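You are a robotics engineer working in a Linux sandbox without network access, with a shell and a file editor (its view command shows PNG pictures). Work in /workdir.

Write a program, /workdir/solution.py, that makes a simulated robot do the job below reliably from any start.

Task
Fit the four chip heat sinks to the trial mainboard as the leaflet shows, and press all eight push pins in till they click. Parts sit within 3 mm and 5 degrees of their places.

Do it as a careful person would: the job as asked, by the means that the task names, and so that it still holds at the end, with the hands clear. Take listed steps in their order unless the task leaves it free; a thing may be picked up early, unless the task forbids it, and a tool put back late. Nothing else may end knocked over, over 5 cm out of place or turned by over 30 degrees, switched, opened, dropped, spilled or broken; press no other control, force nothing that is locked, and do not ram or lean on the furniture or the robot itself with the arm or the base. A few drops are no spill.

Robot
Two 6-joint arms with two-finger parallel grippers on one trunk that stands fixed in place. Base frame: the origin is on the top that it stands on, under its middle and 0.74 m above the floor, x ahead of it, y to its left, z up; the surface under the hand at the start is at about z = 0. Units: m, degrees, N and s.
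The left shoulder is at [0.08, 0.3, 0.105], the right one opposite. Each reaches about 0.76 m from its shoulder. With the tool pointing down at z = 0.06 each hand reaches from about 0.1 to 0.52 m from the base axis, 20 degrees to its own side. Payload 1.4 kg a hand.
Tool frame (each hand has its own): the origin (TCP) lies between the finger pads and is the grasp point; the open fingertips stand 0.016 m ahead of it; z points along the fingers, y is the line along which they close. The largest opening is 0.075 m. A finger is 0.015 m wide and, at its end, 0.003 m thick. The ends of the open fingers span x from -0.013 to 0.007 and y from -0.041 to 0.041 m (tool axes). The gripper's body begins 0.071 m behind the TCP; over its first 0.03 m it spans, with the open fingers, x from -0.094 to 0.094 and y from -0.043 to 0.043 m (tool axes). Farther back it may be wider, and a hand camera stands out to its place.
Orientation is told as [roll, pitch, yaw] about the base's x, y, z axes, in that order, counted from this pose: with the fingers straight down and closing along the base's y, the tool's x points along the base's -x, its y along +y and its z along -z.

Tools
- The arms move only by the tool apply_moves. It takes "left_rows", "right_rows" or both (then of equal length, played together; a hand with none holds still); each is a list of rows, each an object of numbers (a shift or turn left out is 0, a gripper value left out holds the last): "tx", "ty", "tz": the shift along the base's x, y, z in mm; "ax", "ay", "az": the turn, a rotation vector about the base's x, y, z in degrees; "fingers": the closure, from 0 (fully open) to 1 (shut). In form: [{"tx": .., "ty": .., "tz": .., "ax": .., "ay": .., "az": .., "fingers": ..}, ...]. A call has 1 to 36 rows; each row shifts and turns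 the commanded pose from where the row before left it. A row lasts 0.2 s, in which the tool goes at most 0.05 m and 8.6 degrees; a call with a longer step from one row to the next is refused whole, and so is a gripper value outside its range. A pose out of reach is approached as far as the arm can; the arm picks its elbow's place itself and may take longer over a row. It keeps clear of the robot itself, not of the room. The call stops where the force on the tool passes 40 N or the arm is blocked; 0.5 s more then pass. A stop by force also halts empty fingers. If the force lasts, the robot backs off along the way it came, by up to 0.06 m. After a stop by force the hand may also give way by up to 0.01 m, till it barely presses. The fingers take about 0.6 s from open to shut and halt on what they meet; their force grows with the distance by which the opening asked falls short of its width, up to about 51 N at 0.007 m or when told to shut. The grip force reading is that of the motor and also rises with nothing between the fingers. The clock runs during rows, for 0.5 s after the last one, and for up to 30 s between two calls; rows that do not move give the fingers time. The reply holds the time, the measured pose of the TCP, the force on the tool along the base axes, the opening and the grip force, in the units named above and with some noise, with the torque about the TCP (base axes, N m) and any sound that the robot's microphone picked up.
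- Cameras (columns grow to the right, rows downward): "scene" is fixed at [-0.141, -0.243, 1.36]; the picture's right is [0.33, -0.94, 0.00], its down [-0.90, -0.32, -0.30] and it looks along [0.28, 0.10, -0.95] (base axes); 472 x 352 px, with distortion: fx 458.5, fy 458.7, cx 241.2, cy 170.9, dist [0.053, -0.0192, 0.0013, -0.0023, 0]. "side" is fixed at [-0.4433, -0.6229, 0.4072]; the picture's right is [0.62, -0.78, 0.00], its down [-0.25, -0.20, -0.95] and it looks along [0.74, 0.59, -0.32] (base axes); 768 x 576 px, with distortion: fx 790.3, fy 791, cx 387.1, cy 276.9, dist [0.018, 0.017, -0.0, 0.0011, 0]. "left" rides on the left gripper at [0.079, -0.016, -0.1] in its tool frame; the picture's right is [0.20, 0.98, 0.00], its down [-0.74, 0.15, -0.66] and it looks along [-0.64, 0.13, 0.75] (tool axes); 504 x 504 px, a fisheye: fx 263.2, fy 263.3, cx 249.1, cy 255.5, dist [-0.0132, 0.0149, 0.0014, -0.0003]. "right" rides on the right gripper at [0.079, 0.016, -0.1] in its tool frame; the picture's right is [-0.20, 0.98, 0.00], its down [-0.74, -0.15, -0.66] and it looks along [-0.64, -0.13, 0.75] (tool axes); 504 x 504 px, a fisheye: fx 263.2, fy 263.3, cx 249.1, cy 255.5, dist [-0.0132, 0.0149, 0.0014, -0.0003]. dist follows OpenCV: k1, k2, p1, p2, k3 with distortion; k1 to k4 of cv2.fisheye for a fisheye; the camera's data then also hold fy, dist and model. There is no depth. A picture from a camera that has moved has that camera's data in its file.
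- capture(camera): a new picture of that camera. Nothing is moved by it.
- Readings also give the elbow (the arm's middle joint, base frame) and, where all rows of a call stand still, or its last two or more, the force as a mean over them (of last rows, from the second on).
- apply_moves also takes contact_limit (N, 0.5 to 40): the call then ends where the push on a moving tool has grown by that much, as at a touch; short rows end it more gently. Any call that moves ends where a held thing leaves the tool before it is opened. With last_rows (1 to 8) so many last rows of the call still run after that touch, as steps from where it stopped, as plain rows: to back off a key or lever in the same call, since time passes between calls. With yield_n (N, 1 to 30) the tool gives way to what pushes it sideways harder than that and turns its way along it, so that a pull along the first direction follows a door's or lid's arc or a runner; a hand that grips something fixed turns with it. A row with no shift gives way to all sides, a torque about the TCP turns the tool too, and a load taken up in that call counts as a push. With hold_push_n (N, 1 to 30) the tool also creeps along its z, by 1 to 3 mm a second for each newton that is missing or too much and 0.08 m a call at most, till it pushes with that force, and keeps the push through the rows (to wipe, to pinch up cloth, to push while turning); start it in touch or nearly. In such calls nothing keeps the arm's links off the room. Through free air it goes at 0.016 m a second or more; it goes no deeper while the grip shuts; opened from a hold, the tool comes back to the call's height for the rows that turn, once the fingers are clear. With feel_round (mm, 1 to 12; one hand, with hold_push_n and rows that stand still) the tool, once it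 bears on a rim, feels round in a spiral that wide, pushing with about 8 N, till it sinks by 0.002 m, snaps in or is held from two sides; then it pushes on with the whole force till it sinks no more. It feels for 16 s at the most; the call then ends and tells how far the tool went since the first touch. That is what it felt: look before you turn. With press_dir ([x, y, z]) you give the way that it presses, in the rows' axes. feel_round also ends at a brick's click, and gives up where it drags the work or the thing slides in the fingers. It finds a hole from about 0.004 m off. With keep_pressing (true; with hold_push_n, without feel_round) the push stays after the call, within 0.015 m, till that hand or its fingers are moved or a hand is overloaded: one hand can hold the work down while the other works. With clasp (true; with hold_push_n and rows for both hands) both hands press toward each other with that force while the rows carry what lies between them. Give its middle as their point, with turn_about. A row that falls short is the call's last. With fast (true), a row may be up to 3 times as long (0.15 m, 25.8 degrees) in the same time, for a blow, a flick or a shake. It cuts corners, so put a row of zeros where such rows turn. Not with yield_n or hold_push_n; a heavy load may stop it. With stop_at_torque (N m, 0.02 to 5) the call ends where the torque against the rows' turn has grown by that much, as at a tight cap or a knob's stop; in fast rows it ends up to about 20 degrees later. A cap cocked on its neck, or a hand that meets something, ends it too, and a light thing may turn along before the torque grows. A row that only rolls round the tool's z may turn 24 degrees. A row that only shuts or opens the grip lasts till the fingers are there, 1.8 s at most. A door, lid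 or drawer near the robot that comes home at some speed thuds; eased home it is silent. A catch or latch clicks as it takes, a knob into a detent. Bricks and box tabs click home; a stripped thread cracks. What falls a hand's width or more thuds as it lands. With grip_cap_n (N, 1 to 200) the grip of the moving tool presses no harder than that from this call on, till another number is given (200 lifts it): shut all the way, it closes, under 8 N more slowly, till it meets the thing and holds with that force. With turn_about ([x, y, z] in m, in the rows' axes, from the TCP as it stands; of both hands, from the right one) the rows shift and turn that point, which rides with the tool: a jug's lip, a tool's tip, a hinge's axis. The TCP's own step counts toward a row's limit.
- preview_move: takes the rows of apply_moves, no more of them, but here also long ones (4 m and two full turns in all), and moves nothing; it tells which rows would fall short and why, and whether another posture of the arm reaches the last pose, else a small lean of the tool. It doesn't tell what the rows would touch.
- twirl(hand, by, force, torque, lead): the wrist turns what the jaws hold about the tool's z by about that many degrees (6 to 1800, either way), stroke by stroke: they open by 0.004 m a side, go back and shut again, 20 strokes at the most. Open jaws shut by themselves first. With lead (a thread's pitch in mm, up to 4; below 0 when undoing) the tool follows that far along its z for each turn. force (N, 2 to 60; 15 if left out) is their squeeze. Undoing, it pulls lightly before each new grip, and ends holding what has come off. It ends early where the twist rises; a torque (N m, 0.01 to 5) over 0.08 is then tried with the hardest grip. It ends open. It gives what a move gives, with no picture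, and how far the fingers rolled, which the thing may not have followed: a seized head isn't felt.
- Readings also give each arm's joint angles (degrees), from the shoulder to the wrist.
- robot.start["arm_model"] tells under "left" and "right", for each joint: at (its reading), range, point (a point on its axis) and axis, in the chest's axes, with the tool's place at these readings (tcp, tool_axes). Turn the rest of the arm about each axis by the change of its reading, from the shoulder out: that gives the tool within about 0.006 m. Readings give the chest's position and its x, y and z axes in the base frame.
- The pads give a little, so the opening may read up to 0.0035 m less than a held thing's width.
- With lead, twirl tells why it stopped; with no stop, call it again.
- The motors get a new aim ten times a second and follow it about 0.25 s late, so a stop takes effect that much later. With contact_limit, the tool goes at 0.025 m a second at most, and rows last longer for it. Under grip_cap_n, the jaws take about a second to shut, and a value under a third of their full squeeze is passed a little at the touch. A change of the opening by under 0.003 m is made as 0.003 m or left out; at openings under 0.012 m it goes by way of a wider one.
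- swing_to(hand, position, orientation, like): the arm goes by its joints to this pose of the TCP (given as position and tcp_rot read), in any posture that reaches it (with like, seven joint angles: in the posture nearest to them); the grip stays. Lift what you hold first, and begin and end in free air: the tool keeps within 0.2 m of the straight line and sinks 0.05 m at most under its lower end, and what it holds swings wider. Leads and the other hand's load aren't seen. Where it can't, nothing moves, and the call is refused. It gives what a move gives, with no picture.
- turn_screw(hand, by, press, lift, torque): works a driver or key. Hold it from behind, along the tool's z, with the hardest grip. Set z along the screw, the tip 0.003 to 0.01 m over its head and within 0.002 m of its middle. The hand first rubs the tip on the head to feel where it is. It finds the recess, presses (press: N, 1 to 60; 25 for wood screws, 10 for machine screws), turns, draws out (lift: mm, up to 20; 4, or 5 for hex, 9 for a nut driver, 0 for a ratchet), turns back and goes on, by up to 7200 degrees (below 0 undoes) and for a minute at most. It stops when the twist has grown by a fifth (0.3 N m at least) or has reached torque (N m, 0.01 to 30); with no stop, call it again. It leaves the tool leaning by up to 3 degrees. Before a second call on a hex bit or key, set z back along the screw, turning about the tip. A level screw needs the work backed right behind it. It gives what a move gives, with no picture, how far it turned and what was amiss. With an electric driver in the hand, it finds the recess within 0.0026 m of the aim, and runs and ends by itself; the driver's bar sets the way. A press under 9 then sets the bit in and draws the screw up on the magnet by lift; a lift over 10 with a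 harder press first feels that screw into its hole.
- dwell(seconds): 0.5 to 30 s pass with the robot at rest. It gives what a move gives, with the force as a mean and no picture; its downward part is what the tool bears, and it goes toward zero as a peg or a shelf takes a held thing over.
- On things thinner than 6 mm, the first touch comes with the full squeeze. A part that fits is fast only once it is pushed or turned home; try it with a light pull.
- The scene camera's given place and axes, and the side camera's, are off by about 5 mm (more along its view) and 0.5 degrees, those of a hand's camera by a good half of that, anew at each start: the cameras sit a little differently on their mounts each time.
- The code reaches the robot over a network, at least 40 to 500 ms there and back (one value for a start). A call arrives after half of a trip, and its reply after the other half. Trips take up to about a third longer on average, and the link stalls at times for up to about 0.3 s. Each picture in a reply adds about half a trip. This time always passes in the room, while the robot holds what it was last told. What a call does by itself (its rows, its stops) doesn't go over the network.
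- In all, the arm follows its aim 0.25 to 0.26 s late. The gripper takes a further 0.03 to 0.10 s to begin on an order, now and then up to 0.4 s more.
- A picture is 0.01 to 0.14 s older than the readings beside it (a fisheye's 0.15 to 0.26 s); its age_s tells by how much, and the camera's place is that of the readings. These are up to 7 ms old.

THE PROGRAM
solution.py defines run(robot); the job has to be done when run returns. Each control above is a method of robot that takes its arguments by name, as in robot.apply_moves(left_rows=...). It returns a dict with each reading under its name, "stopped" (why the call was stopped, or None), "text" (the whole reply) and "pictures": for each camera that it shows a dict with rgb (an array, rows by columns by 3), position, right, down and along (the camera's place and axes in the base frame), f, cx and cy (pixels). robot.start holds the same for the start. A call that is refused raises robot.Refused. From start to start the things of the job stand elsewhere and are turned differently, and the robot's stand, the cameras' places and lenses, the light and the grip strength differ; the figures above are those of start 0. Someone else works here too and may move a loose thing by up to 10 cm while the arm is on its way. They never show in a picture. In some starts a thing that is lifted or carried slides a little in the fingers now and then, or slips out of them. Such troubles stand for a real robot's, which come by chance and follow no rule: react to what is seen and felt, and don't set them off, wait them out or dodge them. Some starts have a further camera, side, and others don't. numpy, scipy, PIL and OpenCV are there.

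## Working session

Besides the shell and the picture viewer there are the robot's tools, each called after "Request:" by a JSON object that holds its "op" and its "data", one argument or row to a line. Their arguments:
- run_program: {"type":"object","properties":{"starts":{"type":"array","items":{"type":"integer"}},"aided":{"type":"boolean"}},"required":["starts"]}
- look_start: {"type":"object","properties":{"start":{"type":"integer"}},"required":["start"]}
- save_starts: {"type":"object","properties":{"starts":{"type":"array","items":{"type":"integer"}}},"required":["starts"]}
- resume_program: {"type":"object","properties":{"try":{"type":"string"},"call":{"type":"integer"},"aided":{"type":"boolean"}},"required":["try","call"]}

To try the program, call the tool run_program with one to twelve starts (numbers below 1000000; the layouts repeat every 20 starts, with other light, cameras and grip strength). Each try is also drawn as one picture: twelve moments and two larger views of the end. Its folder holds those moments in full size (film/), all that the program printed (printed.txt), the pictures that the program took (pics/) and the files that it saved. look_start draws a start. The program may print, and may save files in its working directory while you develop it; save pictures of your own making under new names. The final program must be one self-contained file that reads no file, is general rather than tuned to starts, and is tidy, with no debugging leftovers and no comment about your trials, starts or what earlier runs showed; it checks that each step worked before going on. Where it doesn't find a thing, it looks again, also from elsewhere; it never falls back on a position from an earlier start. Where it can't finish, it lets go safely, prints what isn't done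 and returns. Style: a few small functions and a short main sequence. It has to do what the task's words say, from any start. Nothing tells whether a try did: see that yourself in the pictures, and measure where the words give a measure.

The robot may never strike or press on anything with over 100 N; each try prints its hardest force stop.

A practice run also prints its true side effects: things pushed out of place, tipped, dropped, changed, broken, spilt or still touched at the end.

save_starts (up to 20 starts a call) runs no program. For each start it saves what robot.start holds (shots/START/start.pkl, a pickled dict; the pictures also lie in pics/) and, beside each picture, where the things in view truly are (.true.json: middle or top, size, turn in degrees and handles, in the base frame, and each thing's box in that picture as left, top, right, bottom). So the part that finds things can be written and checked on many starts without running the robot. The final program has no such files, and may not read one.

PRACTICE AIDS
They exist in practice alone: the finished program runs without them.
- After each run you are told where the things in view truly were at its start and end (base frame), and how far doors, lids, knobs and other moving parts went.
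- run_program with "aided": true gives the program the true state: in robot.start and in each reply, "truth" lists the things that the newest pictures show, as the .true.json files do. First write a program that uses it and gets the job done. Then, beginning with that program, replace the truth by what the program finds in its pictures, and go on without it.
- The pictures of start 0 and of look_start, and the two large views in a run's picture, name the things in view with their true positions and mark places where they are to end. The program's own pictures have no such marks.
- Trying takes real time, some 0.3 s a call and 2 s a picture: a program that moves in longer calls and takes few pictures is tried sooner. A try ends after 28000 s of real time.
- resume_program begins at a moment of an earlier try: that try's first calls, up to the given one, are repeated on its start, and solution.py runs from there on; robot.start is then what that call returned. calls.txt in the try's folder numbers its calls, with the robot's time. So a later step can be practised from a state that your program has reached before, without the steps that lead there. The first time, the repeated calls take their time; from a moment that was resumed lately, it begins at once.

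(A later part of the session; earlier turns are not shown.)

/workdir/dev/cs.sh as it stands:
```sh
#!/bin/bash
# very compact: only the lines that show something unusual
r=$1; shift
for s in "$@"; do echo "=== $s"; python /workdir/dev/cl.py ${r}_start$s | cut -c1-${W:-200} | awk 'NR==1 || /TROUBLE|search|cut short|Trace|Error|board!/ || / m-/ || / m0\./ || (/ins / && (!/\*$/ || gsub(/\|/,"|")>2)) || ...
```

```bash
cd /workdir; dev/cs.sh 063 59 60 61 62 | cut -c1-190
```

```text
=== 59
 rms0.49/10 rms0.58/20 rack0.57 Fpi:0.90 Fpi:0.90 Fpi:0.89 Fpi:0.87 Fpi:0.84 Fpi:0.83 Fpi:0.79 Fpi:0.84 Fbl:0.55 Fgo:0.51 Fbl:0.39 Fsi:0.42
TROUBLE the pin part is no longer where it was
search ['pin'] [ 0.43 -0.34 0.01] Fpi:0.95
  ins m3.2 @38,-93 e101 |5.6 4.7 3.8/12N 2.8/18N 0.7/21N -3.5/23N ih1.00(-0.6,-0.2,3°) P34°(-0.8,9.3)
TROUBLE the fingers do not get down round the pin part
search ['pin'] [ 0.38 -0.4 0.01] Fpi:0.94
TROUBLE the pin part cannot be taken where it lies
search ['pin'] [0.39 0.37 0.01] Fpi:0.90
TROUBLE the pin part cannot be taken where it lies
search ['pin'] [0.39 0.37 0.01] Fpi:0.86
 pick pin l #548 m0.0 @387,373,6 s0.00/0.03 moved14,-1
TROUBLE the pin part is no longer where it was
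search ['pin'] [0.4 0.37 0. ] Fpi:0.92
TROUBLE the pin part cannot be taken where it lies
search ['pin'] [0.39 0.37 0.01] Fpi:0.91
 pick pin l #555 m-1.4 @386,372,7 s0.46/0.35 moved9,-12 h0:0.8,12.3
TROUBLE the left hand does not hold the pin part
picks: 21 sinks: 4 inserts: 8
=== 60
 rms0.45/10 rms0.68/20 rack0.51 Fpi:0.91 Fpi:0.87 Fpi:0.87 Fpi:0.86 Fpi:0.86 Fpi:0.93
TROUBLE the right hand does not hold the pin part
search ['pin'] [0.49 0.01 0.04] A4
 pick pin r #516 m-0.1 @456,-32,14 s1.00/0.86 d0.5,0.9,3.9 d0.4,0.7,3.3 d0.6,0.9,3.4 h30:3.7,13.4 SET m3.6 @275,140 d-0.2,1.0,3.4 d-0.2,1.0,3.1 d0.1,1.3,2.8
 pick gold r #198 m3.0 @206,183,2 s0.79/0.74 h39:2.1,21.1 seat m3.3 ih0.81(-0.4,-0.8,0°) |L2.6 ih0.77(-0.2,0.2,-0°) |L-1.9 ok0.76(-0.2,0.9,0.1,0°)
TROUBLE the left hand does not hold the pin part
cut short
TROUBLE the left arm was stopped on its way
search ['pin'] [ 0.22 -0.11 0.14] A4 Fpi:0.89
  ins m2.6 @-40,33 e106 |10.2 |10.3 |6.0 3.9 1.6/12N -2.5/15N*
TROUBLE the pin part is no longer where it was
search ['pin'] [0.28 0.14 0.01]
search ['pin'] None Fpi:0.89
picks: 19 sinks: 4 inserts: 8
=== 61
 rms0.53/10 rms0.63/20 rack0.50 Fpi:0.94 Fpi:0.92 Fpi:0.91 Fpi:0.91 Fpi:0.89 Fpi:0.89 Fpi:0.89 Fpi:0.89 Fbl:0.42 Fgo:0.72 Fbl:0.38 Fsi:0.48
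picks: 13 sinks: 4 inserts: 8
=== 62
 rms0.68/10 rms0.72/20 rack0.60 Fpi:0.94 Fpi:0.92 Fpi:0.91 Fpi:0.90 Fpi:0.89 Fpi:0.84 Fpi:0.84 Fpi:0.75 Fbl:0.49 Fgo:0.66 Fbl:0.56 Fsi:0.38
picks: 14 sinks: 4 inserts: 8
```

```bash
cd /workdir && wc -l src/*.py && cat build.sh && cat dev/cs.sh dev/cl.sh && cat src/a_geometry.py src/b_pictures.py
```

```text
   96 src/a_geometry.py
  138 src/b_pictures.py
  214 src/c_shapes.py
  232 src/d_arm.py
  229 src/e_bench.py
  120 src/f_calibrate.py
  199 src/g_find.py
  325 src/h_handle.py
  139 src/i_pins.py
   80 src/j_main.py
 1772 total
#!/bin/bash
cd /workdir && cat src/[a-y]_*.py > dev/lib.py
#!/bin/bash
# very compact: only the lines that show something unusual
r=$1; shift
for s in "$@"; do echo "=== $s"; python /workdir/dev/cl.py ${r}_start$s | cut -c1-${W:-200} | awk 'NR==1 || /TROUBLE|search|cut short|Trace|Error|board!/ || / m-/ || / m0\./ || (/ins / && (!/\*$/ || gsub(/\|/,"|")>2)) || (/seat/ && (gsub(/\|/,"|")>1 || !/ok/)) {print}' | uniq | head -${N:-30}; echo "picks: $(grep -c '^pick' /workdir/runs/${r}_start$s/log.txt) sinks: $(grep -c '^seat' /workdir/runs/${r}_start$s/log.txt) inserts: $(grep -c '^insert' /workdir/runs/${r}_start$s/log.txt)"; done
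#!/bin/bash
# compact logs: cl.sh RUNNUMBER starts...
r=$1; shift
for s in "$@"; do echo "=== $s"; python /workdir/dev/cl.py ${r}_start$s | cut -c1-${W:-230} | awk '!/^\[(stand_back|clear_board|fit_pin)[^]]*\]$/ && NF' | uniq | head -${N:-45}; done
"""Fits four chip heat sinks to a trial mainboard and presses in their eight push pins.

Poses are 4 x 4 matrices in the base frame; most functions also take stacks of them.
"""
from collections import namedtuple
from contextlib import suppress

import cv2
import numpy as np
from scipy import ndimage
from scipy.spatial.transform import Rotation

MM, DEG = 0.001, np.pi / 180
X, Y, Z = np.eye(3)
DOWN = np.diag([-1.0, 1.0, -1.0, 1.0])
SKEW = np.cross(np.eye(3), np.eye(3)[:, None]).reshape(3, 9)


def LOG(*a):
    print(*[round(float(x), 3) if isinstance(x, (float, np.floating)) else x for x in a], file=open("log.txt", "a"))


class Trouble(Exception):
    """A step did not work out."""


# ---------------------------------------------------------------- geometry

def shift(vector):
    m = np.tile(np.eye(4), np.shape(vector)[:-1] + (1, 1))
    m[..., :3, 3] = vector
    return m


def spin(vector):
    """The turn by a rotation vector."""
    vector = np.asarray(vector, float)
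    angle = norm(vector)[..., None, None] + 1e-12
    k = (vector @ SKEW).reshape(vector.shape + (3,)) / angle
    m = shift(0 * vector)
    m[..., :3, :3] += np.sin(angle) * k + (1 - np.cos(angle)) * k @ k
    return m


def twist(x):
    return shift(x[..., :3]) @ spin(x[..., 3:6])


def frame(position, axes):
    m = shift(position)
    m[:3, :3] = Rotation.from_matrix(np.transpose(axes)).as_matrix()
    return m


def flat(x, y, yaw, z=0.0):
    return shift([x, y, z]) @ spin(yaw * Z)


def carry(m, points):
    return np.asarray(points) @ np.swapaxes(m[..., :3, :3], -1, -2) + m[..., None, :3, 3]


def between(a, b):
    """Shift and rotation vector that lead from pose a to pose b."""
    turn = b[..., :3, :3] @ np.swapaxes(a[..., :3, :3], -1, -2)
    vector = Rotation.from_matrix(turn.reshape(-1, 3, 3)).as_rotvec().reshape(turn.shape[:-1])
    return np.concatenate([b[..., :3, 3] - a[..., :3, 3], vector], -1)


def nudged(place, x):
    """The pose shifted, and turned about its own origin, by x along the base's axes."""
    return shift(place[..., :3, 3]) @ twist(x) @ shift(-place[..., :3, 3]) @ place


def norm(v):
    return np.linalg.norm(v, axis=-1)


def unit(v):
    return v / (norm(v)[..., None] + 1e-12)


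def inv(m):
    return np.linalg.inv(m)


def grid(*values):
    """All combinations of the values, one a row."""
    return np.stack(np.meshgrid(*values, indexing="ij"), -1).reshape(-1, len(values))


def linearise(f, x):
    y = f(x)
    return y, np.array([(f(x + 1e-5 * e) - y) / 1e-5 for e in np.eye(len(x))]).T


# ---------------------------------------------------------------- pictures

MAT = np.array([0.62, 0.84, 1.0])  # the colour of the table's mat in white light


def is_mat(rgb, least=1.27):
    r, g, b = np.moveaxis(rgb, -1, 0)
    return (b > least * r) & (g > 1.08 * r) & (b > 1.05 * g) & (b < 1.6 * g) & (b > 55)


def balanced(rgb, casts):
    """The picture without its camera's colour cast; casts gathers what the mat tells of it."""
    mat = rgb[is_mat(rgb, 1.17)]
    if mat.size > 0.1 * rgb.size:
        casts.append(np.percentile(mat / mat[:, 2:], 12, axis=0) / MAT)
    return rgb / np.median(casts or [1], axis=0).astype(np.float32)


class View:
    """A picture with its lens and the pose of its camera."""

    def __init__(self, picture, casts, place=None):
        self.lens = picture
        self.rgb = balanced(cv2.GaussianBlur(picture["rgb"].astype(np.float32), (0, 0), 0.6), casts)
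        self.place = camera_pose(picture) if place is None else place
        rows, columns = self.rgb.shape[:2]
        self.open = np.zeros((rows, columns), np.uint8)
        self.open[4:-4, 4:-4] = 1
        if picture["model"] == "fisheye":
            self.open &= cv2.circle(0 * self.open, (columns // 2, rows // 2), int(0.545 * columns), 1, -1)

    def project(self, points):
        x, y, z = np.moveaxis((points - self.place[:3, 3]) @ self.place[:3, :3], -1, 0)
        lens, k = self.lens, self.lens["dist"]
        if lens["model"] == "fisheye":
            r = np.hypot(x, y) + 1e-12
            t = np.arctan2(r, z)
            s = t * np.polyval([k[3], k[2], k[1], k[0], 1], np.minimum(t * t, 2)) / r
            u, v = x * s, y * s
        else:
            x, y = x / z, y / z
            r = x * x + y * y
            s = np.polyval([k[4], k[1], k[0], 1], np.minimum(r, 2))
            u = x * s + 2 * k[2] * x * y + k[3] * (r + 2 * x * x)
            v = y * s + 2 * k[3] * x * y + k[2] * (r + 2 * y * y)
        return np.stack([lens["f"] * u + lens["cx"], lens["fy"] * v + lens["cy"]], -1)

    def sample(self, uv, image=None):
        image = self.rgb if image is None else image
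        return cv2.remap(image, uv.astype(np.float32), None, cv2.INTER_LINEAR)

    def shows(self, uv):
        u, v = np.moveaxis(np.clip(uv, 0, np.array(self.open.shape[::-1]) - 1).astype(int), -1, 0)
        return self.open[v, u] > 0

    def hide(self, points):
        """Leaves out the part of the picture that a convex body covers."""
        cv2.fillConvexPoly(self.open, cv2.convexHull(self.project(points).round().astype(np.int32)), 0)


def camera_pose(picture):
    return frame(picture["position"], [picture["right"], picture["down"], picture["along"]])


def edge(a, b, outward, colour, n):
    """n rows of point, tangent, outward direction and the step in colour from outside to inside."""
    a, b = np.array(a, float), np.array(b, float)
    points = a + (np.arange(n)[:, None] + 0.5) / n * (b - a)
    return np.c_[points, np.tile(np.r_[unit(b - a), outward, colour], (n, 1))]


def rectangle(centre, size, colour, n, part=0.9):
    half = np.r_[size, 0] / 2
    return np.vstack([edge(centre + half * (s * o - part * t), centre + half * (s * o + part * t), s * o, colour, n)
                      for o, t in ((X, Y), (Y, X)) for s in (-1, 1)])


def circle(centre, radius, colour, n=8):
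    angle = np.arange(n) * 2 * np.pi / n
    out = np.c_[np.cos(angle), np.sin(angle), 0 * angle]
    return np.c_[centre + radius * out, np.cross(Z, out), out, np.tile(colour, (n, 1))]


def find_edges(view, edges, place, reach):
    """Searches across each expected edge; gives the pixels found, the normals and which are real."""
    points = carry(place, edges[:, :3])
    uv = view.project(points)
    along, out = (view.project(points + 1e-4 * edges[:, k:k + 3] @ place[:3, :3].T) - uv for k in (3, 6))
    along = unit(along)
    normal = along[:, ::-1] * [1, -1]
    normal *= np.sign((normal * out).sum(1))[:, None]
    steps = np.arange(-reach - 1, reach + 1.1, 0.5)
    line = uv[:, None] + steps[:, None] * normal[:, None]
    colours = sum(view.sample(line + k * along[:, None]) for k in (-1, 0, 1)) / 3
    profile = (colours * edges[:, None, 9:12]).sum(2)
    fall = (profile[:, :-2] - profile[:, 2:]) / (colours.mean((1, 2))[:, None] + 20)
    fall *= view.shows(line[:, 1:-1])
    k = (fall * (1 - 0.5 * (steps[1:-1] / reach) ** 2))[:, 1:-1].argmax(1) + 1
    a, b, c = (fall[np.arange(len(k)), k + d] for d in (-1, 0, 1))
    offset = steps[k + 1] + 0.5 * np.clip(0.5 * (a - c) / np.minimum(a - 2 * b + c, -1e-6), -1, 1)
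    return uv + offset[:, None] * normal, normal, b > 0.03


def fit(views, edges, place, spread, reaches):
    """Finds the x for which a shape at place(x) lies on the edges in the views.

    edges(view, pose) gives the shape's edges, spread how far x may lie from zero, reaches the
    pixels searched in each round. Gives x, the share of the edges that were found, and x's covariance.
    """
    x, prior = np.zeros(len(spread)), np.diag(np.array(spread, float) ** -2)
    for reach in reaches:
        seen, expected = [], 0
        for view in views:
            rows = edges(view, place(x))
            uv, normal, real = find_edges(view, rows, place(x), reach)
            shown = view.shows(view.project(carry(place(x), rows[:, :3])))
            seen.append((view, rows[real & shown, :3], uv[real & shown], normal[real & shown]))
            expected += max(shown.sum(), len(rows) / 3)

        def misses(x):
            m = place(x)
            return np.concatenate([((v.project(carry(m, p)) - uv) * n).sum(1) for v, p, uv, n in seen])

        for scale in (0.6, 0.3, 0.15):
            r, j = linearise(misses, x)
            weighted = j.T / (1 + (r / (scale * reach + 0.1)) ** 2) / 0.5 ** 2
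            x = x - np.linalg.solve(weighted @ j + prior, weighted @ r + prior @ x)
    return x, (np.abs(misses(x)) < 0.8).sum() / expected, inv(weighted @ j + prior)


def fit_camera(views, edges, place, spread, reaches):
    """Fits a shape that stands still in the views; gives its pose in the camera, the share found and the covariance."""
    camera = views[0].place
    local = inv(camera) @ place
    x, share, covariance = fit(views, edges, lambda x: camera @ twist(x) @ local, np.repeat(spread, 3), reaches)
    return twist(x) @ local, share, covariance
```

```bash
cd /workdir && cat src/c_shapes.py src/d_arm.py
```

```text
# ---------------------------------------------------------------- shapes

CARRIER_TOP, BOARD_TOP, CHIP_TOP = 7.1 * MM, 10.6 * MM, 13.2 * MM
BOARD_SIZE, CARRIER_SIZE = np.array([0.17, 0.24]), np.array([0.2, 0.27])
SINKS = {  # in the leaflet's order: seat on the board, one of the two holes, body
    "black": np.array([[40, 58, 0], [-9, 38, 0], [50, 50, 26]]) * MM,
    "gold": np.array([[42, -60, 0], [4, 33, 0], [40, 40, 18]]) * MM,
    "blue": np.array([[-42, 64, 0], [-2, 31, 0], [36, 36, 24]]) * MM,
    "silver": np.array([[-40, -54, 0], [0, 42, 0], [34, 58, 16]]) * MM,
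}
EAR = np.array([12, 19, 2.5]) * MM
TINTS = {"pin": [1.3, -0.35, -0.35], "black": [0, -0.5, -0.5], "gold": [0.7, 0, -0.7], "blue": [-0.6, -0.6, 0.4],
         "silver": [1, 0, -0.6], "rack": [0.4, -0.3, -0.7]}  # how each differs from the mat
HEAD, POINT = 4.5 * MM, 27.5 * MM  # a pin's ends, from the middle of its head
TIP = 15.5 * MM
FINGER = np.array([  # cross-sections: z, least x, thickness
    [15.5, -8, 2.8], [8, -15.5, 4.1], [0, -23, 5.5], [-12, -34, 7.6], [-30, -53, 15], [-52, -90, 24], [-60, -94, 24]]) * MM
FINGER_FACE = 6 * MM
PINCH = np.array([-2, 0, 11.3]) * MM  # where the fingertips hold a pin's head
SLANT = 30 * DEG  # between an upright pin and the fingers, for the hand to have room beside a sink
SUNK = 11.5 * MM  # how far a fitted pin's point lies under the top of the ear


def box(foot, size):
    return foot + grid([-0.5, 0.5], [-0.5, 0.5], [0, 1]) * size


def all_over(parts):
    """The corners of convex bodies and the points halfway between them."""
    return np.unique(np.vstack([(part[:, None] + part).reshape(-1, 3) / 2 for part in parts]).round(4), axis=0)


def board_parts():
    parts = [box(0, [*CARRIER_SIZE, CARRIER_TOP]), box(0, [*BOARD_SIZE, BOARD_TOP]),
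             box([-0.0774, 0.05, 0], [0.01, 0.051, 0.02]), box([0.078, 0, 0], [0.01, 0.021, 0.022])]
    for foot, hole, body in SINKS.values():
        parts += [box(foot, [*body[:2] - 6 * MM, CHIP_TOP])] + [box(foot + s * hole, [0.01, 0.01, CHIP_TOP]) for s in (1, -1)]
        for way in grid([-1, 1], [-1, 1], [0]):
            for wall in (np.array([4, 11, 22]) * MM, np.array([11, 4, 22]) * MM):
                parts.append(box(foot + way * (body / 2 + 4.5 * MM - wall / 2), wall))
    return parts


def board_edges(view, place):
    rows = [rectangle(Z * BOARD_TOP, BOARD_SIZE, [-0.7, 1, -0.3], 24),
            rectangle(Z * CARRIER_TOP, CARRIER_SIZE + 0.3 * MM, [0.8, 0, -0.6], 12)]
    for seat, hole, body in SINKS.values():
        seat = seat + CHIP_TOP * Z
        rows.append(rectangle(seat, body[:2] - 13.5 * MM, [0.33, 0.33, 0.33], 4, 0.8))
        rows += [circle(seat + s * hole, 2 * MM, [-0.5, -0.5, 0]) for s in (1, -1)]
    return np.vstack(rows)


def finger_edges(view, place):
    corners = np.array([[6, 0, 15.2], [6, 2.8, 15.2], [6, 7.55, -12], [6, 23.35, -50]]) * MM + Y * view.gap / 2
    rows = []
    for side in (1, -1):
        a, b, c, d = corners * [1, side, 1]
        rows += [edge(0.7 * a + 0.3 * b, 0.3 * a + 0.7 * b, Z, [-0.33] * 3, 3),
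                 edge(b, c, side * Y, [-0.33] * 3, 14)[1:-1], edge(c, d, side * Y, [-0.33] * 3, 14)[1:-1]]
    return np.vstack(rows)


def hand_parts(gap):
    """The gripper as convex bodies, each given by its corners in the tool frame."""
    parts = []
    for side in (1, -1):
        cuts = [grid([x, FINGER_FACE], side * (gap / 2 + np.array([0, thick])), [z]) for z, x, thick in FINGER]
        parts += [np.vstack(pair) for pair in zip(cuts, cuts[1:])]
    return parts + [grid([-0.094, 0.008], [-0.046, 0.046], [-0.06, -0.1]),
                    grid([-0.076, -0.012], [-0.032, 0.032], [-0.1, -0.22])]


def head_up(place):
    """Whether it is the pose of a pin that stands on its point."""
    return place[2, 2] < -0.9


def eye_of(view, place):
    return inv(place)[:3] @ view.place[:, 3]


class Sink:
    """A heat sink. Its frame lies in the middle of its underside, with y along the ears."""
    fitted, sure, lies, play = False, 0.35, 0, np.r_[4 * MM, 4 * MM, 2 * MM, np.radians([0.3, 0.3, 8])]

    def __init__(self, kind, place=None):
        self.kind, self.place = kind, place
        seat, hole, self.body = SINKS[kind]
        self.seat = shift(seat + CHIP_TOP * Z)
        self.holes, self.widths = [hole, -hole], self.body[:2]
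        self.blocks = [(0 * Z, self.body)] + [(s * (hole - 3.5 * MM * Y), EAR) for s in (1, -1)]
        self.parts = [box(*block) for block in self.blocks]

    def edges(self, view, place):
        eye, rows = eye_of(view, place), []
        for foot, size in self.blocks:
            outline = rectangle(foot, size[:2], TINTS[self.kind], 6, 0.8)
            outline[:, 2] = size[2] * (((eye - outline[:, :3]) * outline[:, 6:9]).sum(1) < 0)
            rows.append(outline[(size is self.body) | (np.abs(outline[:, 1]) > self.body[1] / 2 + MM)])
        for corner in grid([-0.5, 0.5], [-0.5, 0.5], [0]) * self.body:
            away = np.sign(corner) * ((eye - corner) * corner < 0)
            if norm(away) == 1:
                rows.append(edge(corner, corner + self.body * Z, away, TINTS[self.kind], 6))
        rows = np.vstack(rows + [circle(hole + EAR * Z, 2 * MM, [-0.4] * 3) for hole in self.holes])
        rays = rows[:, None, :3] + unit(eye - rows[:, :3])[:, None] * np.arange(2, 40, 2)[:, None] * MM
        return rows[~(np.abs(rays - self.body * Z / 2) < self.body / 2).all(-1).any(-1)]

    def marks(self):
        """Pairs of points, one on the part and one beside it, in groups that all have to show."""
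        rims = [rectangle(foot + size * Z, size[:2], Z, 3, 0.8) for foot, size in self.blocks]
        ears = np.vstack(rims[1:])
        return [(rim[:, :3] - width * rim[:, 6:9], rim[:, :3] + width * rim[:, 6:9])
                for rim, width in ((rims[0], 5 * MM), (ears[np.abs(ears[:, 1]) > self.body[1] / 2 + MM], 3 * MM))]

    def guesses(self, spot):
        tried = grid(*[np.arange(-12, 13, 4) * MM] * 2, [0], [0], [0], np.arange(0, 180, 7.5) * DEG)
        return shift(spot) @ twist(tried)

    def grasps(self):
        """Tool poses in the part's own frame, with the opening for each and a mark for its hold."""
        yaw, tilt, aside, spare = grid(np.radians([0, 90, 180, 270]), np.radians([-38, -30, -20, -10, 0, 10, 20, 30, 38]),
                                       [0, -8, 8], [7, 14]).T
        height = 5 + 4 * np.abs(tilt) + 3 * (tilt < -35 * DEG)
        tips = spin(np.outer(yaw, Z)) @ shift(np.c_[aside, 0 * yaw, height] * MM) @ spin(np.outer(-tilt, Y))
        over_ears = np.abs(np.cos(yaw)) > 0.5
        marks = -np.abs(tilt) - 0.3 * over_ears - 0.8 * (spare < 9) - 0.6 * (aside != 0)
        return tips @ DOWN @ shift(-TIP * Z), self.body[1 * over_ears] + spare * MM, marks

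    def lying(self):
        """The pose in which the held part is laid on the table, but for its place and heading."""
        return np.eye(4)

    def rest(self, place):
        """The pose in which the part is taken from a place: upright, and not under the table."""
        x, y, z = place[:3, 3]
        return flat(x, y, np.arctan2(place[1, 0], place[0, 0]), z * (z > 4 * MM))


class Rack(Sink):
    """The empty rack for pins that is screwed to the table; like a sink, it is a block with flat ears."""
    kind, holes, body = "rack", [], np.array([66, 124, 18]) * MM
    blocks = [(0 * Z, body), (0 * Z, np.array([66, 146, 2]) * MM)]
    parts = [box(*block) for block in blocks]

    def __init__(self, place):
        self.place = place


class Pin:
    """A push pin. Its frame lies in the middle of its head, with z toward its point."""
    kind, fitted, sure, play = "pin", False, 0.72, np.r_[[3 * MM] * 3, [10 * DEG] * 3]
    widths, lies = np.array([10 * MM, HEAD + POINT]), 5.2 * MM
    parts = [box(z * MM * Z, np.array(size) * MM) for z, size in ((-4.5, [9, 9, 9]), (4.5, [7, 7, 12]), (16.5, [3, 3, 11]))]

    def __init__(self, place=None):
        self.place = place

    def edges(self, view, place, white=TINTS["pin"]):
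        eye = eye_of(view, place)
        side = unit(np.cross(Z, eye))
        rows = [edge(MM * (a * Z + s * ra * side), MM * (b * Z + s * rb * side), s * side, white, n)
                for s in (1, -1) for a, ra, b, rb, n in ((-4, 5, 4, 5, 5), (18, 1.6, 24.5, 1.6, 5), (24.5, 1.6, 27, 0.7, 1))]
        rim = circle(-HEAD * Z, 5 * MM, white, 24)
        rim = rim[rim[:, 6:9] @ unit(eye * [1, 1, 0]) * np.sign(eye[2]) > 0.4]
        rim[:, 6:9] -= Z
        return np.vstack(rows + [rim, edge(0.027 * Z - 0.3 * MM * side, 0.027 * Z + 0.3 * MM * side, Z, white, 2)])

    def held_edges(self, view, place):
        """In the fingers' shade the pin is not bright, but it is still less blue than the table."""
        return self.edges(view, place, [0.9, 0, -0.9])[[*range(5, 11), *range(16, 22), *range(-11, 0)]]

    def marks(self):
        head = np.array([[1, 0, 0.5], [1, 0, -0.5], [-1, 0, 0.5], [-1, 0, -0.5], [0, 0, -1.1], [0, 0, 1.1]]) * MM
        shaft = grid([-1, 1], [0], [8, 12, 15.5, 19, 22, 25]) * MM
        return [(2.5 * head, 7.5 * head), (shaft * [0, 0, 1], shaft * [5.5, 0, 1])]

    def guesses(self, spot):
        tried = grid(*[[-1.5 * MM, 1.5 * MM]] * 2, [4 * MM, 8 * MM], [0], [0], np.arange(0, 360, 7.5) * DEG)
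        return (shift(spot) @ twist(tried)[:, None] @ spin(np.radians([[80], [97], [115]]) * X)).reshape(-1, 4, 4)

    def grasps(self):
        """Tool poses in the part's own frame, with the opening for each and a mark for its hold."""
        angle, roll, depth, gap = grid(np.radians([-115, -100, -85, -70, -55, 45, 55, 70, 85, 100, 115]),
                                       np.radians([-36, -24, -12, 0, 12, 24, 36]), [0, 1.2, 2.4], [15, 20]).T
        poses = spin(np.outer(roll + np.pi * (angle < 0), Z)) @ spin(np.outer(-angle, Y)) @ shift(np.outer(depth, -MM * Z) - PINCH)
        across = poses, gap * MM, -np.abs(roll) - 0.7 * np.abs(np.abs(angle) - 80 * DEG) - 0.4 * depth - 0.6 * (gap < 18)
        return tuple(map(np.concatenate, zip(across, self.grasps_by_ends(), self.grasps_upright())))

    def grasps_by_ends(self):
        """The same for a pin with no room at its sides."""
        way, lean, aside, depth = grid([-1, 1], np.radians([-30, -20, -10, 0, 10, 20, 30]), [-4, 0, 3, 9], [1.2, 2.4]).T
        poses = spin(np.outer(lean, Z)) @ spin(np.outer(way, 90 * DEG * X)) @ spin(-90 * DEG * Y)
        poses = shift((POINT - HEAD) / 2 * Z) @ poses @ shift(-np.c_[aside, 0 * way, depth] * MM - PINCH)
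        return poses, 0 * way + HEAD + POINT + 8 * MM, -1.5 - np.abs(lean) - 0.1 * np.abs(aside) - 0.4 * depth

    def grasps_upright(self):
        """The same for a pin that stands in a hole."""
        heading = np.arange(0, 360, 15) * DEG
        return spin(np.outer(heading, Z)) @ spin(-SLANT * Y) @ shift(-PINCH), 0 * heading + 20 * MM, 0 * heading

    def lying(self):
        """The pose in which the held part is laid on the table, but for its place and heading."""
        x, y, z = self.held[2, :3]
        pitch = min(85 * DEG, np.arccos(z) + 35 * DEG)
        return shift(max(self.lies, 0.03 * np.cos(pitch)) * Z) @ spin((np.pi - pitch) * Y) @ spin(-np.arctan2(y, x) * Z)

    def rest(self, place):
        """The pose in which the part is taken from a place: with its x upward, and not under the table."""
        if head_up(place):
            return place
        axis = place[:3, 2]
        side = unit(np.cross(axis, Z))
        return frame(np.maximum(place[:3, 3], [-1, -1, self.lies]), [np.cross(side, axis), side, axis])
# ---------------------------------------------------------------- arms

JOINTS = [0, 1, 3, 4, 5, 6]
BACKLASH = np.array([0.15, 0.03, 0.02, 0.02, 0.08, 0.05]) * DEG
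SAG = np.array([0, 0.045, 0.16, 0.16, 0.4, 0]) * DEG
LEAD = np.array([[-0.2, -0.85, -0.6, -0.25, -0.4, -0.35], [0.2, 0.25, 0.5, 0.5, 0.3, 0.3]]) * DEG
SCATTER = np.array([0.1, 0.16, 0.2, 0.16, 0.14, 0.15]) * DEG
GIVE = 1 / np.array([80, 80, 80, 10, 10, 10]) + SAG  # of the joints, per newton metre
JOINT_SETS = grid(*[[0, 1]] * 6)
STILL = [{"tx": 0.0}]


def row_of(step):
    return dict(zip(("tx", "ty", "tz", "ax", "ay", "az"), (step / np.repeat([MM, DEG], 3)).tolist()))


class Arm:
    """One arm. Its q are the true angles of the links, which differ from those of the motors."""

    def __init__(self, robot, hand):
        model, chest = robot.start["arm_model"][hand], np.array(robot.start["chest position"])
        self.robot, self.hand = robot, hand
        self.side = 1 if hand == "left" else -1
        self.zero = np.radians(model["at"])[JOINTS]
        self.limits = np.radians(model["range"])[JOINTS].T
        self.pivots = np.array(model["point"])[JOINTS] + chest
        self.axes = unit(np.array(model["axis"])[JOINTS])
        self.zero_tool = frame(model["tcp"] + chest, model["tool_axes"])
        self.load, self.clicks, self.aim_known, self.casts = None, 0, True, []
        self.errors = np.zeros(24)  # six each: joint offsets, joint sag, camera mount, base
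        self.lead, self.slack, self.motors = LEAD.copy(), np.zeros(6), self.zero
        self.read(robot.start)
        self.aim = self.told
        self.given_mount = inv(self.told) @ camera_pose(robot.start["pictures"][hand])

    def chain(self, q):
        """The tool's pose, its Jacobian and the places of the joints."""
        m, pivots, axes = self.base, [], []
        turns = shift(self.pivots) @ spin((q - self.zero)[..., None] * self.axes) @ shift(-self.pivots)
        for k in range(6):
            m = m @ turns[..., k, :, :]
            pivots.append(m[..., :3, :3] @ self.pivots[k] + m[..., :3, 3])
            axes.append(m[..., :3, :3] @ self.axes[k])
        m, pivots, axes = m @ self.zero_tool, np.stack(pivots, -2), np.stack(axes, -2)
        jacobian = np.concatenate([np.cross(axes, m[..., None, :3, 3] - pivots), axes], -1)
        return m, np.swapaxes(jacobian, -1, -2), pivots

    def solve(self, goal, near=None):
        """Joint angles for tool poses; NaN where there are none."""
        q = np.zeros(goal.shape[:-2] + (6,)) + (self.zero if near is None else near)
        if near is None:
            out = goal[..., :3, 3] - self.pivots[0]
            q[..., 0] = self.axes[0, 2] * np.arctan2(out[..., 1], out[..., 0])
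        for _ in range(18):
            tool, j, _ = self.chain(q)
            miss, jt = between(tool, goal), np.swapaxes(j, -1, -2)
            if norm(miss).max() < 1e-6:
                break
            step = np.linalg.solve(jt @ j + 1e-5 * np.eye(6), jt @ miss[..., None])[..., 0]
            q += step / np.maximum(1, np.abs(step).max(-1, keepdims=True) / 0.5)
        return np.where(norm(miss)[..., None] < 1e-4, q, np.nan)

    def bend(self, q):
        """By how much the links stand off their motors: fixed offsets and the sag under their weight."""
        tool, j, p = self.chain(q)
        centres = np.stack([(p[..., 1, :] + p[..., 2, :]) / 2, (p[..., 2, :] + p[..., 3, :]) / 2, p[..., 4, :],
                            (tool @ [-0.044, 0, -0.09, 1])[..., :3]], -2)
        weights = 9.81 * np.array([1, 1, 0.45, 0.9]) * (np.arange(6)[:, None] <= [1, 2, 3, 5])
        levers = weights @ centres - weights.sum(1)[:, None] * p
        torque = j[..., 4, :] * levers[..., 0] - j[..., 3, :] * levers[..., 1]
        return self.errors[:6] + (SAG + self.errors[6:12]) * torque

    def margin(self, q):
        """How far the motors stay from the ends of their ranges."""
        motors = q - self.errors[:6]
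        return np.nan_to_num(np.minimum(motors - self.limits[0], self.limits[1] - motors).min(-1), nan=-1)

    @property
    def q(self):
        return self.motors - self.slack + self.bend(self.motors)

    @property
    def tool(self):
        return self.chain(self.q)[0]

    @property
    def mount(self):
        return self.given_mount @ twist(self.errors[12:18])

    @property
    def base(self):
        return shift(self.pivots[0]) @ twist(self.errors[18:]) @ shift(-self.pivots[0])

    def body(self, gap):
        """Points all over the gripper and its camera, in the tool frame."""
        return all_over(hand_parts(gap) + [self.mount[:3, 3] + grid(*[[-0.016, 0.016]] * 3)])

    def laden(self):
        """The same for the gripper as it stands, with what it holds."""
        held = all_over(carry(self.load.held, self.load.parts)) if self.load else np.zeros((0, 3))
        return np.vstack([self.body(self.gap), held])

    def read(self, reply):
        turn = Rotation.from_euler("xyz", reply[self.hand + "_tcp_rot"], degrees=True)
        self.told = shift(reply[self.hand + "_position"]) @ spin(turn.as_rotvec()) @ DOWN
        rounded = np.radians(reply[self.hand + "_joint angles"])[JOINTS]
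        motors = self.solve(self.base @ self.told, rounded)
        motors = motors if np.abs(motors - rounded).max() < DEG else rounded
        self.slack = np.clip(self.slack + motors - self.motors, -BACKLASH, BACKLASH)
        self.motors, self.gap, self.reply = motors, reply[self.hand + "_finger_gap"], reply

    def play(self, rows, **options):
        for k in range(0, len(rows), 36):
            self.read(self.robot.apply_moves(**{self.hand + "_rows": rows[k:k + 36]}, **options))
            self.clicks += "snap" in self.reply["text"] or "click" in self.reply["text"].partition("heard:")[2]
            if self.reply["stopped"] or "out of reach" in self.reply["text"]:
                self.aim, self.aim_known = self.told, False
                return False
        return True

    def aims_for(self, path, lead):
        """The motors' angles along a path, and the poses to command for them, beginning with the present one."""
        aims = path - self.bend(path - self.errors[:6]) + lead
        return aims, np.concatenate([[self.aim], inv(self.base) @ self.chain(np.clip(aims, *self.limits))[0]])

    def may_reach(self, above, goal, spare):
        """Asks whether the robot, which keeps clear of itself, would go from that posture down to the pose and round it."""
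        q = self.solve(shift(spare * (np.array([X, Y, -X, -Y]) - Z)) @ goal, above)
        if np.isnan(q).any():
            return False
        poses = self.aims_for(np.vstack([np.linspace(self.q, above, 12)[1:], q]), self.lead.mean(0))[1]
        reply = self.robot.preview_move(**{self.hand + "_rows": list(map(row_of, between(poses[:-1], poses[1:])))})
        short = reply.get(self.hand + " hand would fall short", "").partition("(")[0]
        return not any(str(row) in short for row in range(12, 16))

    def follow(self, path, rest=2, **options):
        """Moves through joint angles, aiming ahead of each joint by what its friction will hold back."""
        path = np.vstack([self.q, path])
        moves = np.diff(path, axis=0)
        ways = np.sign(moves) * (np.abs(moves) > 1e-6) * (np.ptp(path, axis=0) > 0.03 * DEG)
        lead = np.where(ways == 0, self.lead.mean(0) + self.slack,
                        np.where(ways > 0, self.lead[1] + BACKLASH, self.lead[0] - BACKLASH))
        aims, poses = self.aims_for(path[1:], lead)
        rows = []
        for step in between(poses[:-1], poses[1:]):
            n = int(max(norm(step[:3]) / (48 * MM), norm(step[3:]) / (8.4 * DEG))) + 1
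            rows += [row_of(step / n)] * n
        self.aim = poses[-1]
        before, done = self.motors, self.play(rows + STILL * rest, **options)
        for k in np.flatnonzero((self.aim_known and not options) & (ways[-1] * (self.motors - before) > 0.25 * DEG)):
            way = int(ways[-1, k] > 0)
            self.lead[way, k] += 0.2 * np.clip(aims[-1, k] - self.motors[k] - self.lead[way, k], -0.4 * DEG, 0.4 * DEG)
        self.lead = np.clip(self.lead, LEAD - 0.4 * DEG, LEAD + 0.4 * DEG)
        return done

    def anchor(self):
        """A stop, or a move that the robot cuts short, shifts its aim; a move by the joints sets it anew."""
        turn = Rotation.from_matrix((self.aim @ DOWN)[:3, :3]).as_euler("xyz", degrees=True)
        with suppress(self.robot.Refused):
            before = self.told
            self.read(self.robot.swing_to(hand=self.hand, position=self.aim[:3, 3].tolist(), orientation=turn.tolist(),
                                          like=self.reply[self.hand + "_joint angles"]))
            if norm(between(before, self.told)[:3]) > 1.5 * MM: LOG("anchor", self.aim_known, between(before, self.told) / np.repeat([MM, DEG], 3))
            self.aim_known = True

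    def glide(self, goal, pace=8 * MM, **options):
        """Moves the tool along a straight line."""
        step = between(self.tool, goal)
        n = int(max(norm(step[:3]) / pace, norm(step[3:]) / (3 * DEG))) + 1
        path = self.solve(nudged(self.tool, np.linspace(step / n, step, n)), self.q)
        if self.margin(path).min() < -0.5 * DEG or not (self.follow(path, **options) or options):
            raise Trouble(f"the {self.hand} arm cannot go straight there")

    def rise(self, height):
        """Lifts the tool straight up to a height, or as far as the joints allow."""
        lift = height - self.tool[2, 3]
        path = self.solve(shift(np.outer(np.linspace(0, lift, int(abs(lift) / (8 * MM)) + 2)[1:], Z)) @ self.tool, self.q)
        path = path[np.cumprod(self.margin(path) > -0.5 * DEG) > 0]
        if lift > 0 and len(path):
            self.follow(path)

    def jacobian(self, q, point):
        tool, j, _ = self.chain(q)
        return np.vstack([j[:3] + np.cross(j[3:].T, tool[:3, :3] @ point).T, j[3:]])

    def settle(self, goal, point=TIP * Z, within=0.45 * MM, tries=8):
        """Brings a point of the tool exactly over its place, moving as few joints as will do."""
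        owed, weights = np.zeros(6), np.array([1, 1, 0.3, 0.025, 0.025, 0.025])
        for _ in range(tries):
            miss = between(self.tool @ shift(point), goal @ shift(point)) * weights
            if norm(miss[:3]) < within and norm(miss[3:]) < 1.5 * within:
                return True
            j = weights[:, None] * self.jacobian(self.q, point) * JOINT_SETS[:, None]
            steps = np.linalg.pinv(j) @ miss
            cost = norm((j @ steps[..., None])[..., 0] - miss) ** 2 + 0.5 * ((j * SCATTER) ** 2).sum((1, 2))
            step = steps[1 + cost[1:].argmin()]
            aim = self.q + step + 0.5 * owed * (owed * step > 1e-9)
            if not self.follow([aim]):
                raise Trouble(f"the {self.hand} arm was stopped while lining up")
            owed = np.clip(aim - self.q, -0.5 * DEG, 0.5 * DEG)
        return False

    def press(self, goal, point, force):
        """Aims each soft joint so far beyond the pose that a point of the tool presses straight down."""
        q = self.solve(goal, self.q)
        if np.isnan(q).any():
            raise Trouble(f"the {self.hand} arm cannot press there")
        self.follow([q - force * GIVE * self.jacobian(q, point)[2]], contact_limit=25)

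    def off(self, goal, point=TIP * Z):
        """Where a point of the tool stands, counted from its place at the goal."""
        return carry(self.tool, [point])[0] - carry(goal, [point])[0]

    def holds(self):
        return bool(self.load) and (np.abs(self.gap + 1.5 * MM - self.load.widths) < 3 * MM).any()

    def grip(self, gap, force=200):
        self.play([{"fingers": float(np.clip(1 - gap / 0.075, 0, 1))}] + STILL, grip_cap_n=force)

    def look(self):
        view = View(self.robot.capture(camera=self.hand)["pictures"][self.hand], self.casts, self.tool @ self.mount)
        view.gap, view.arm, view.motors, view.slack = self.gap, self, self.motors, self.slack
        return view


def hide_fingers(view):
    tool = view.place @ inv(view.arm.mount)
    for part in hand_parts(view.gap):
        view.hide(carry(tool, part + 0.7 * MM * np.sign(part - part.mean(0))))
    return view
```

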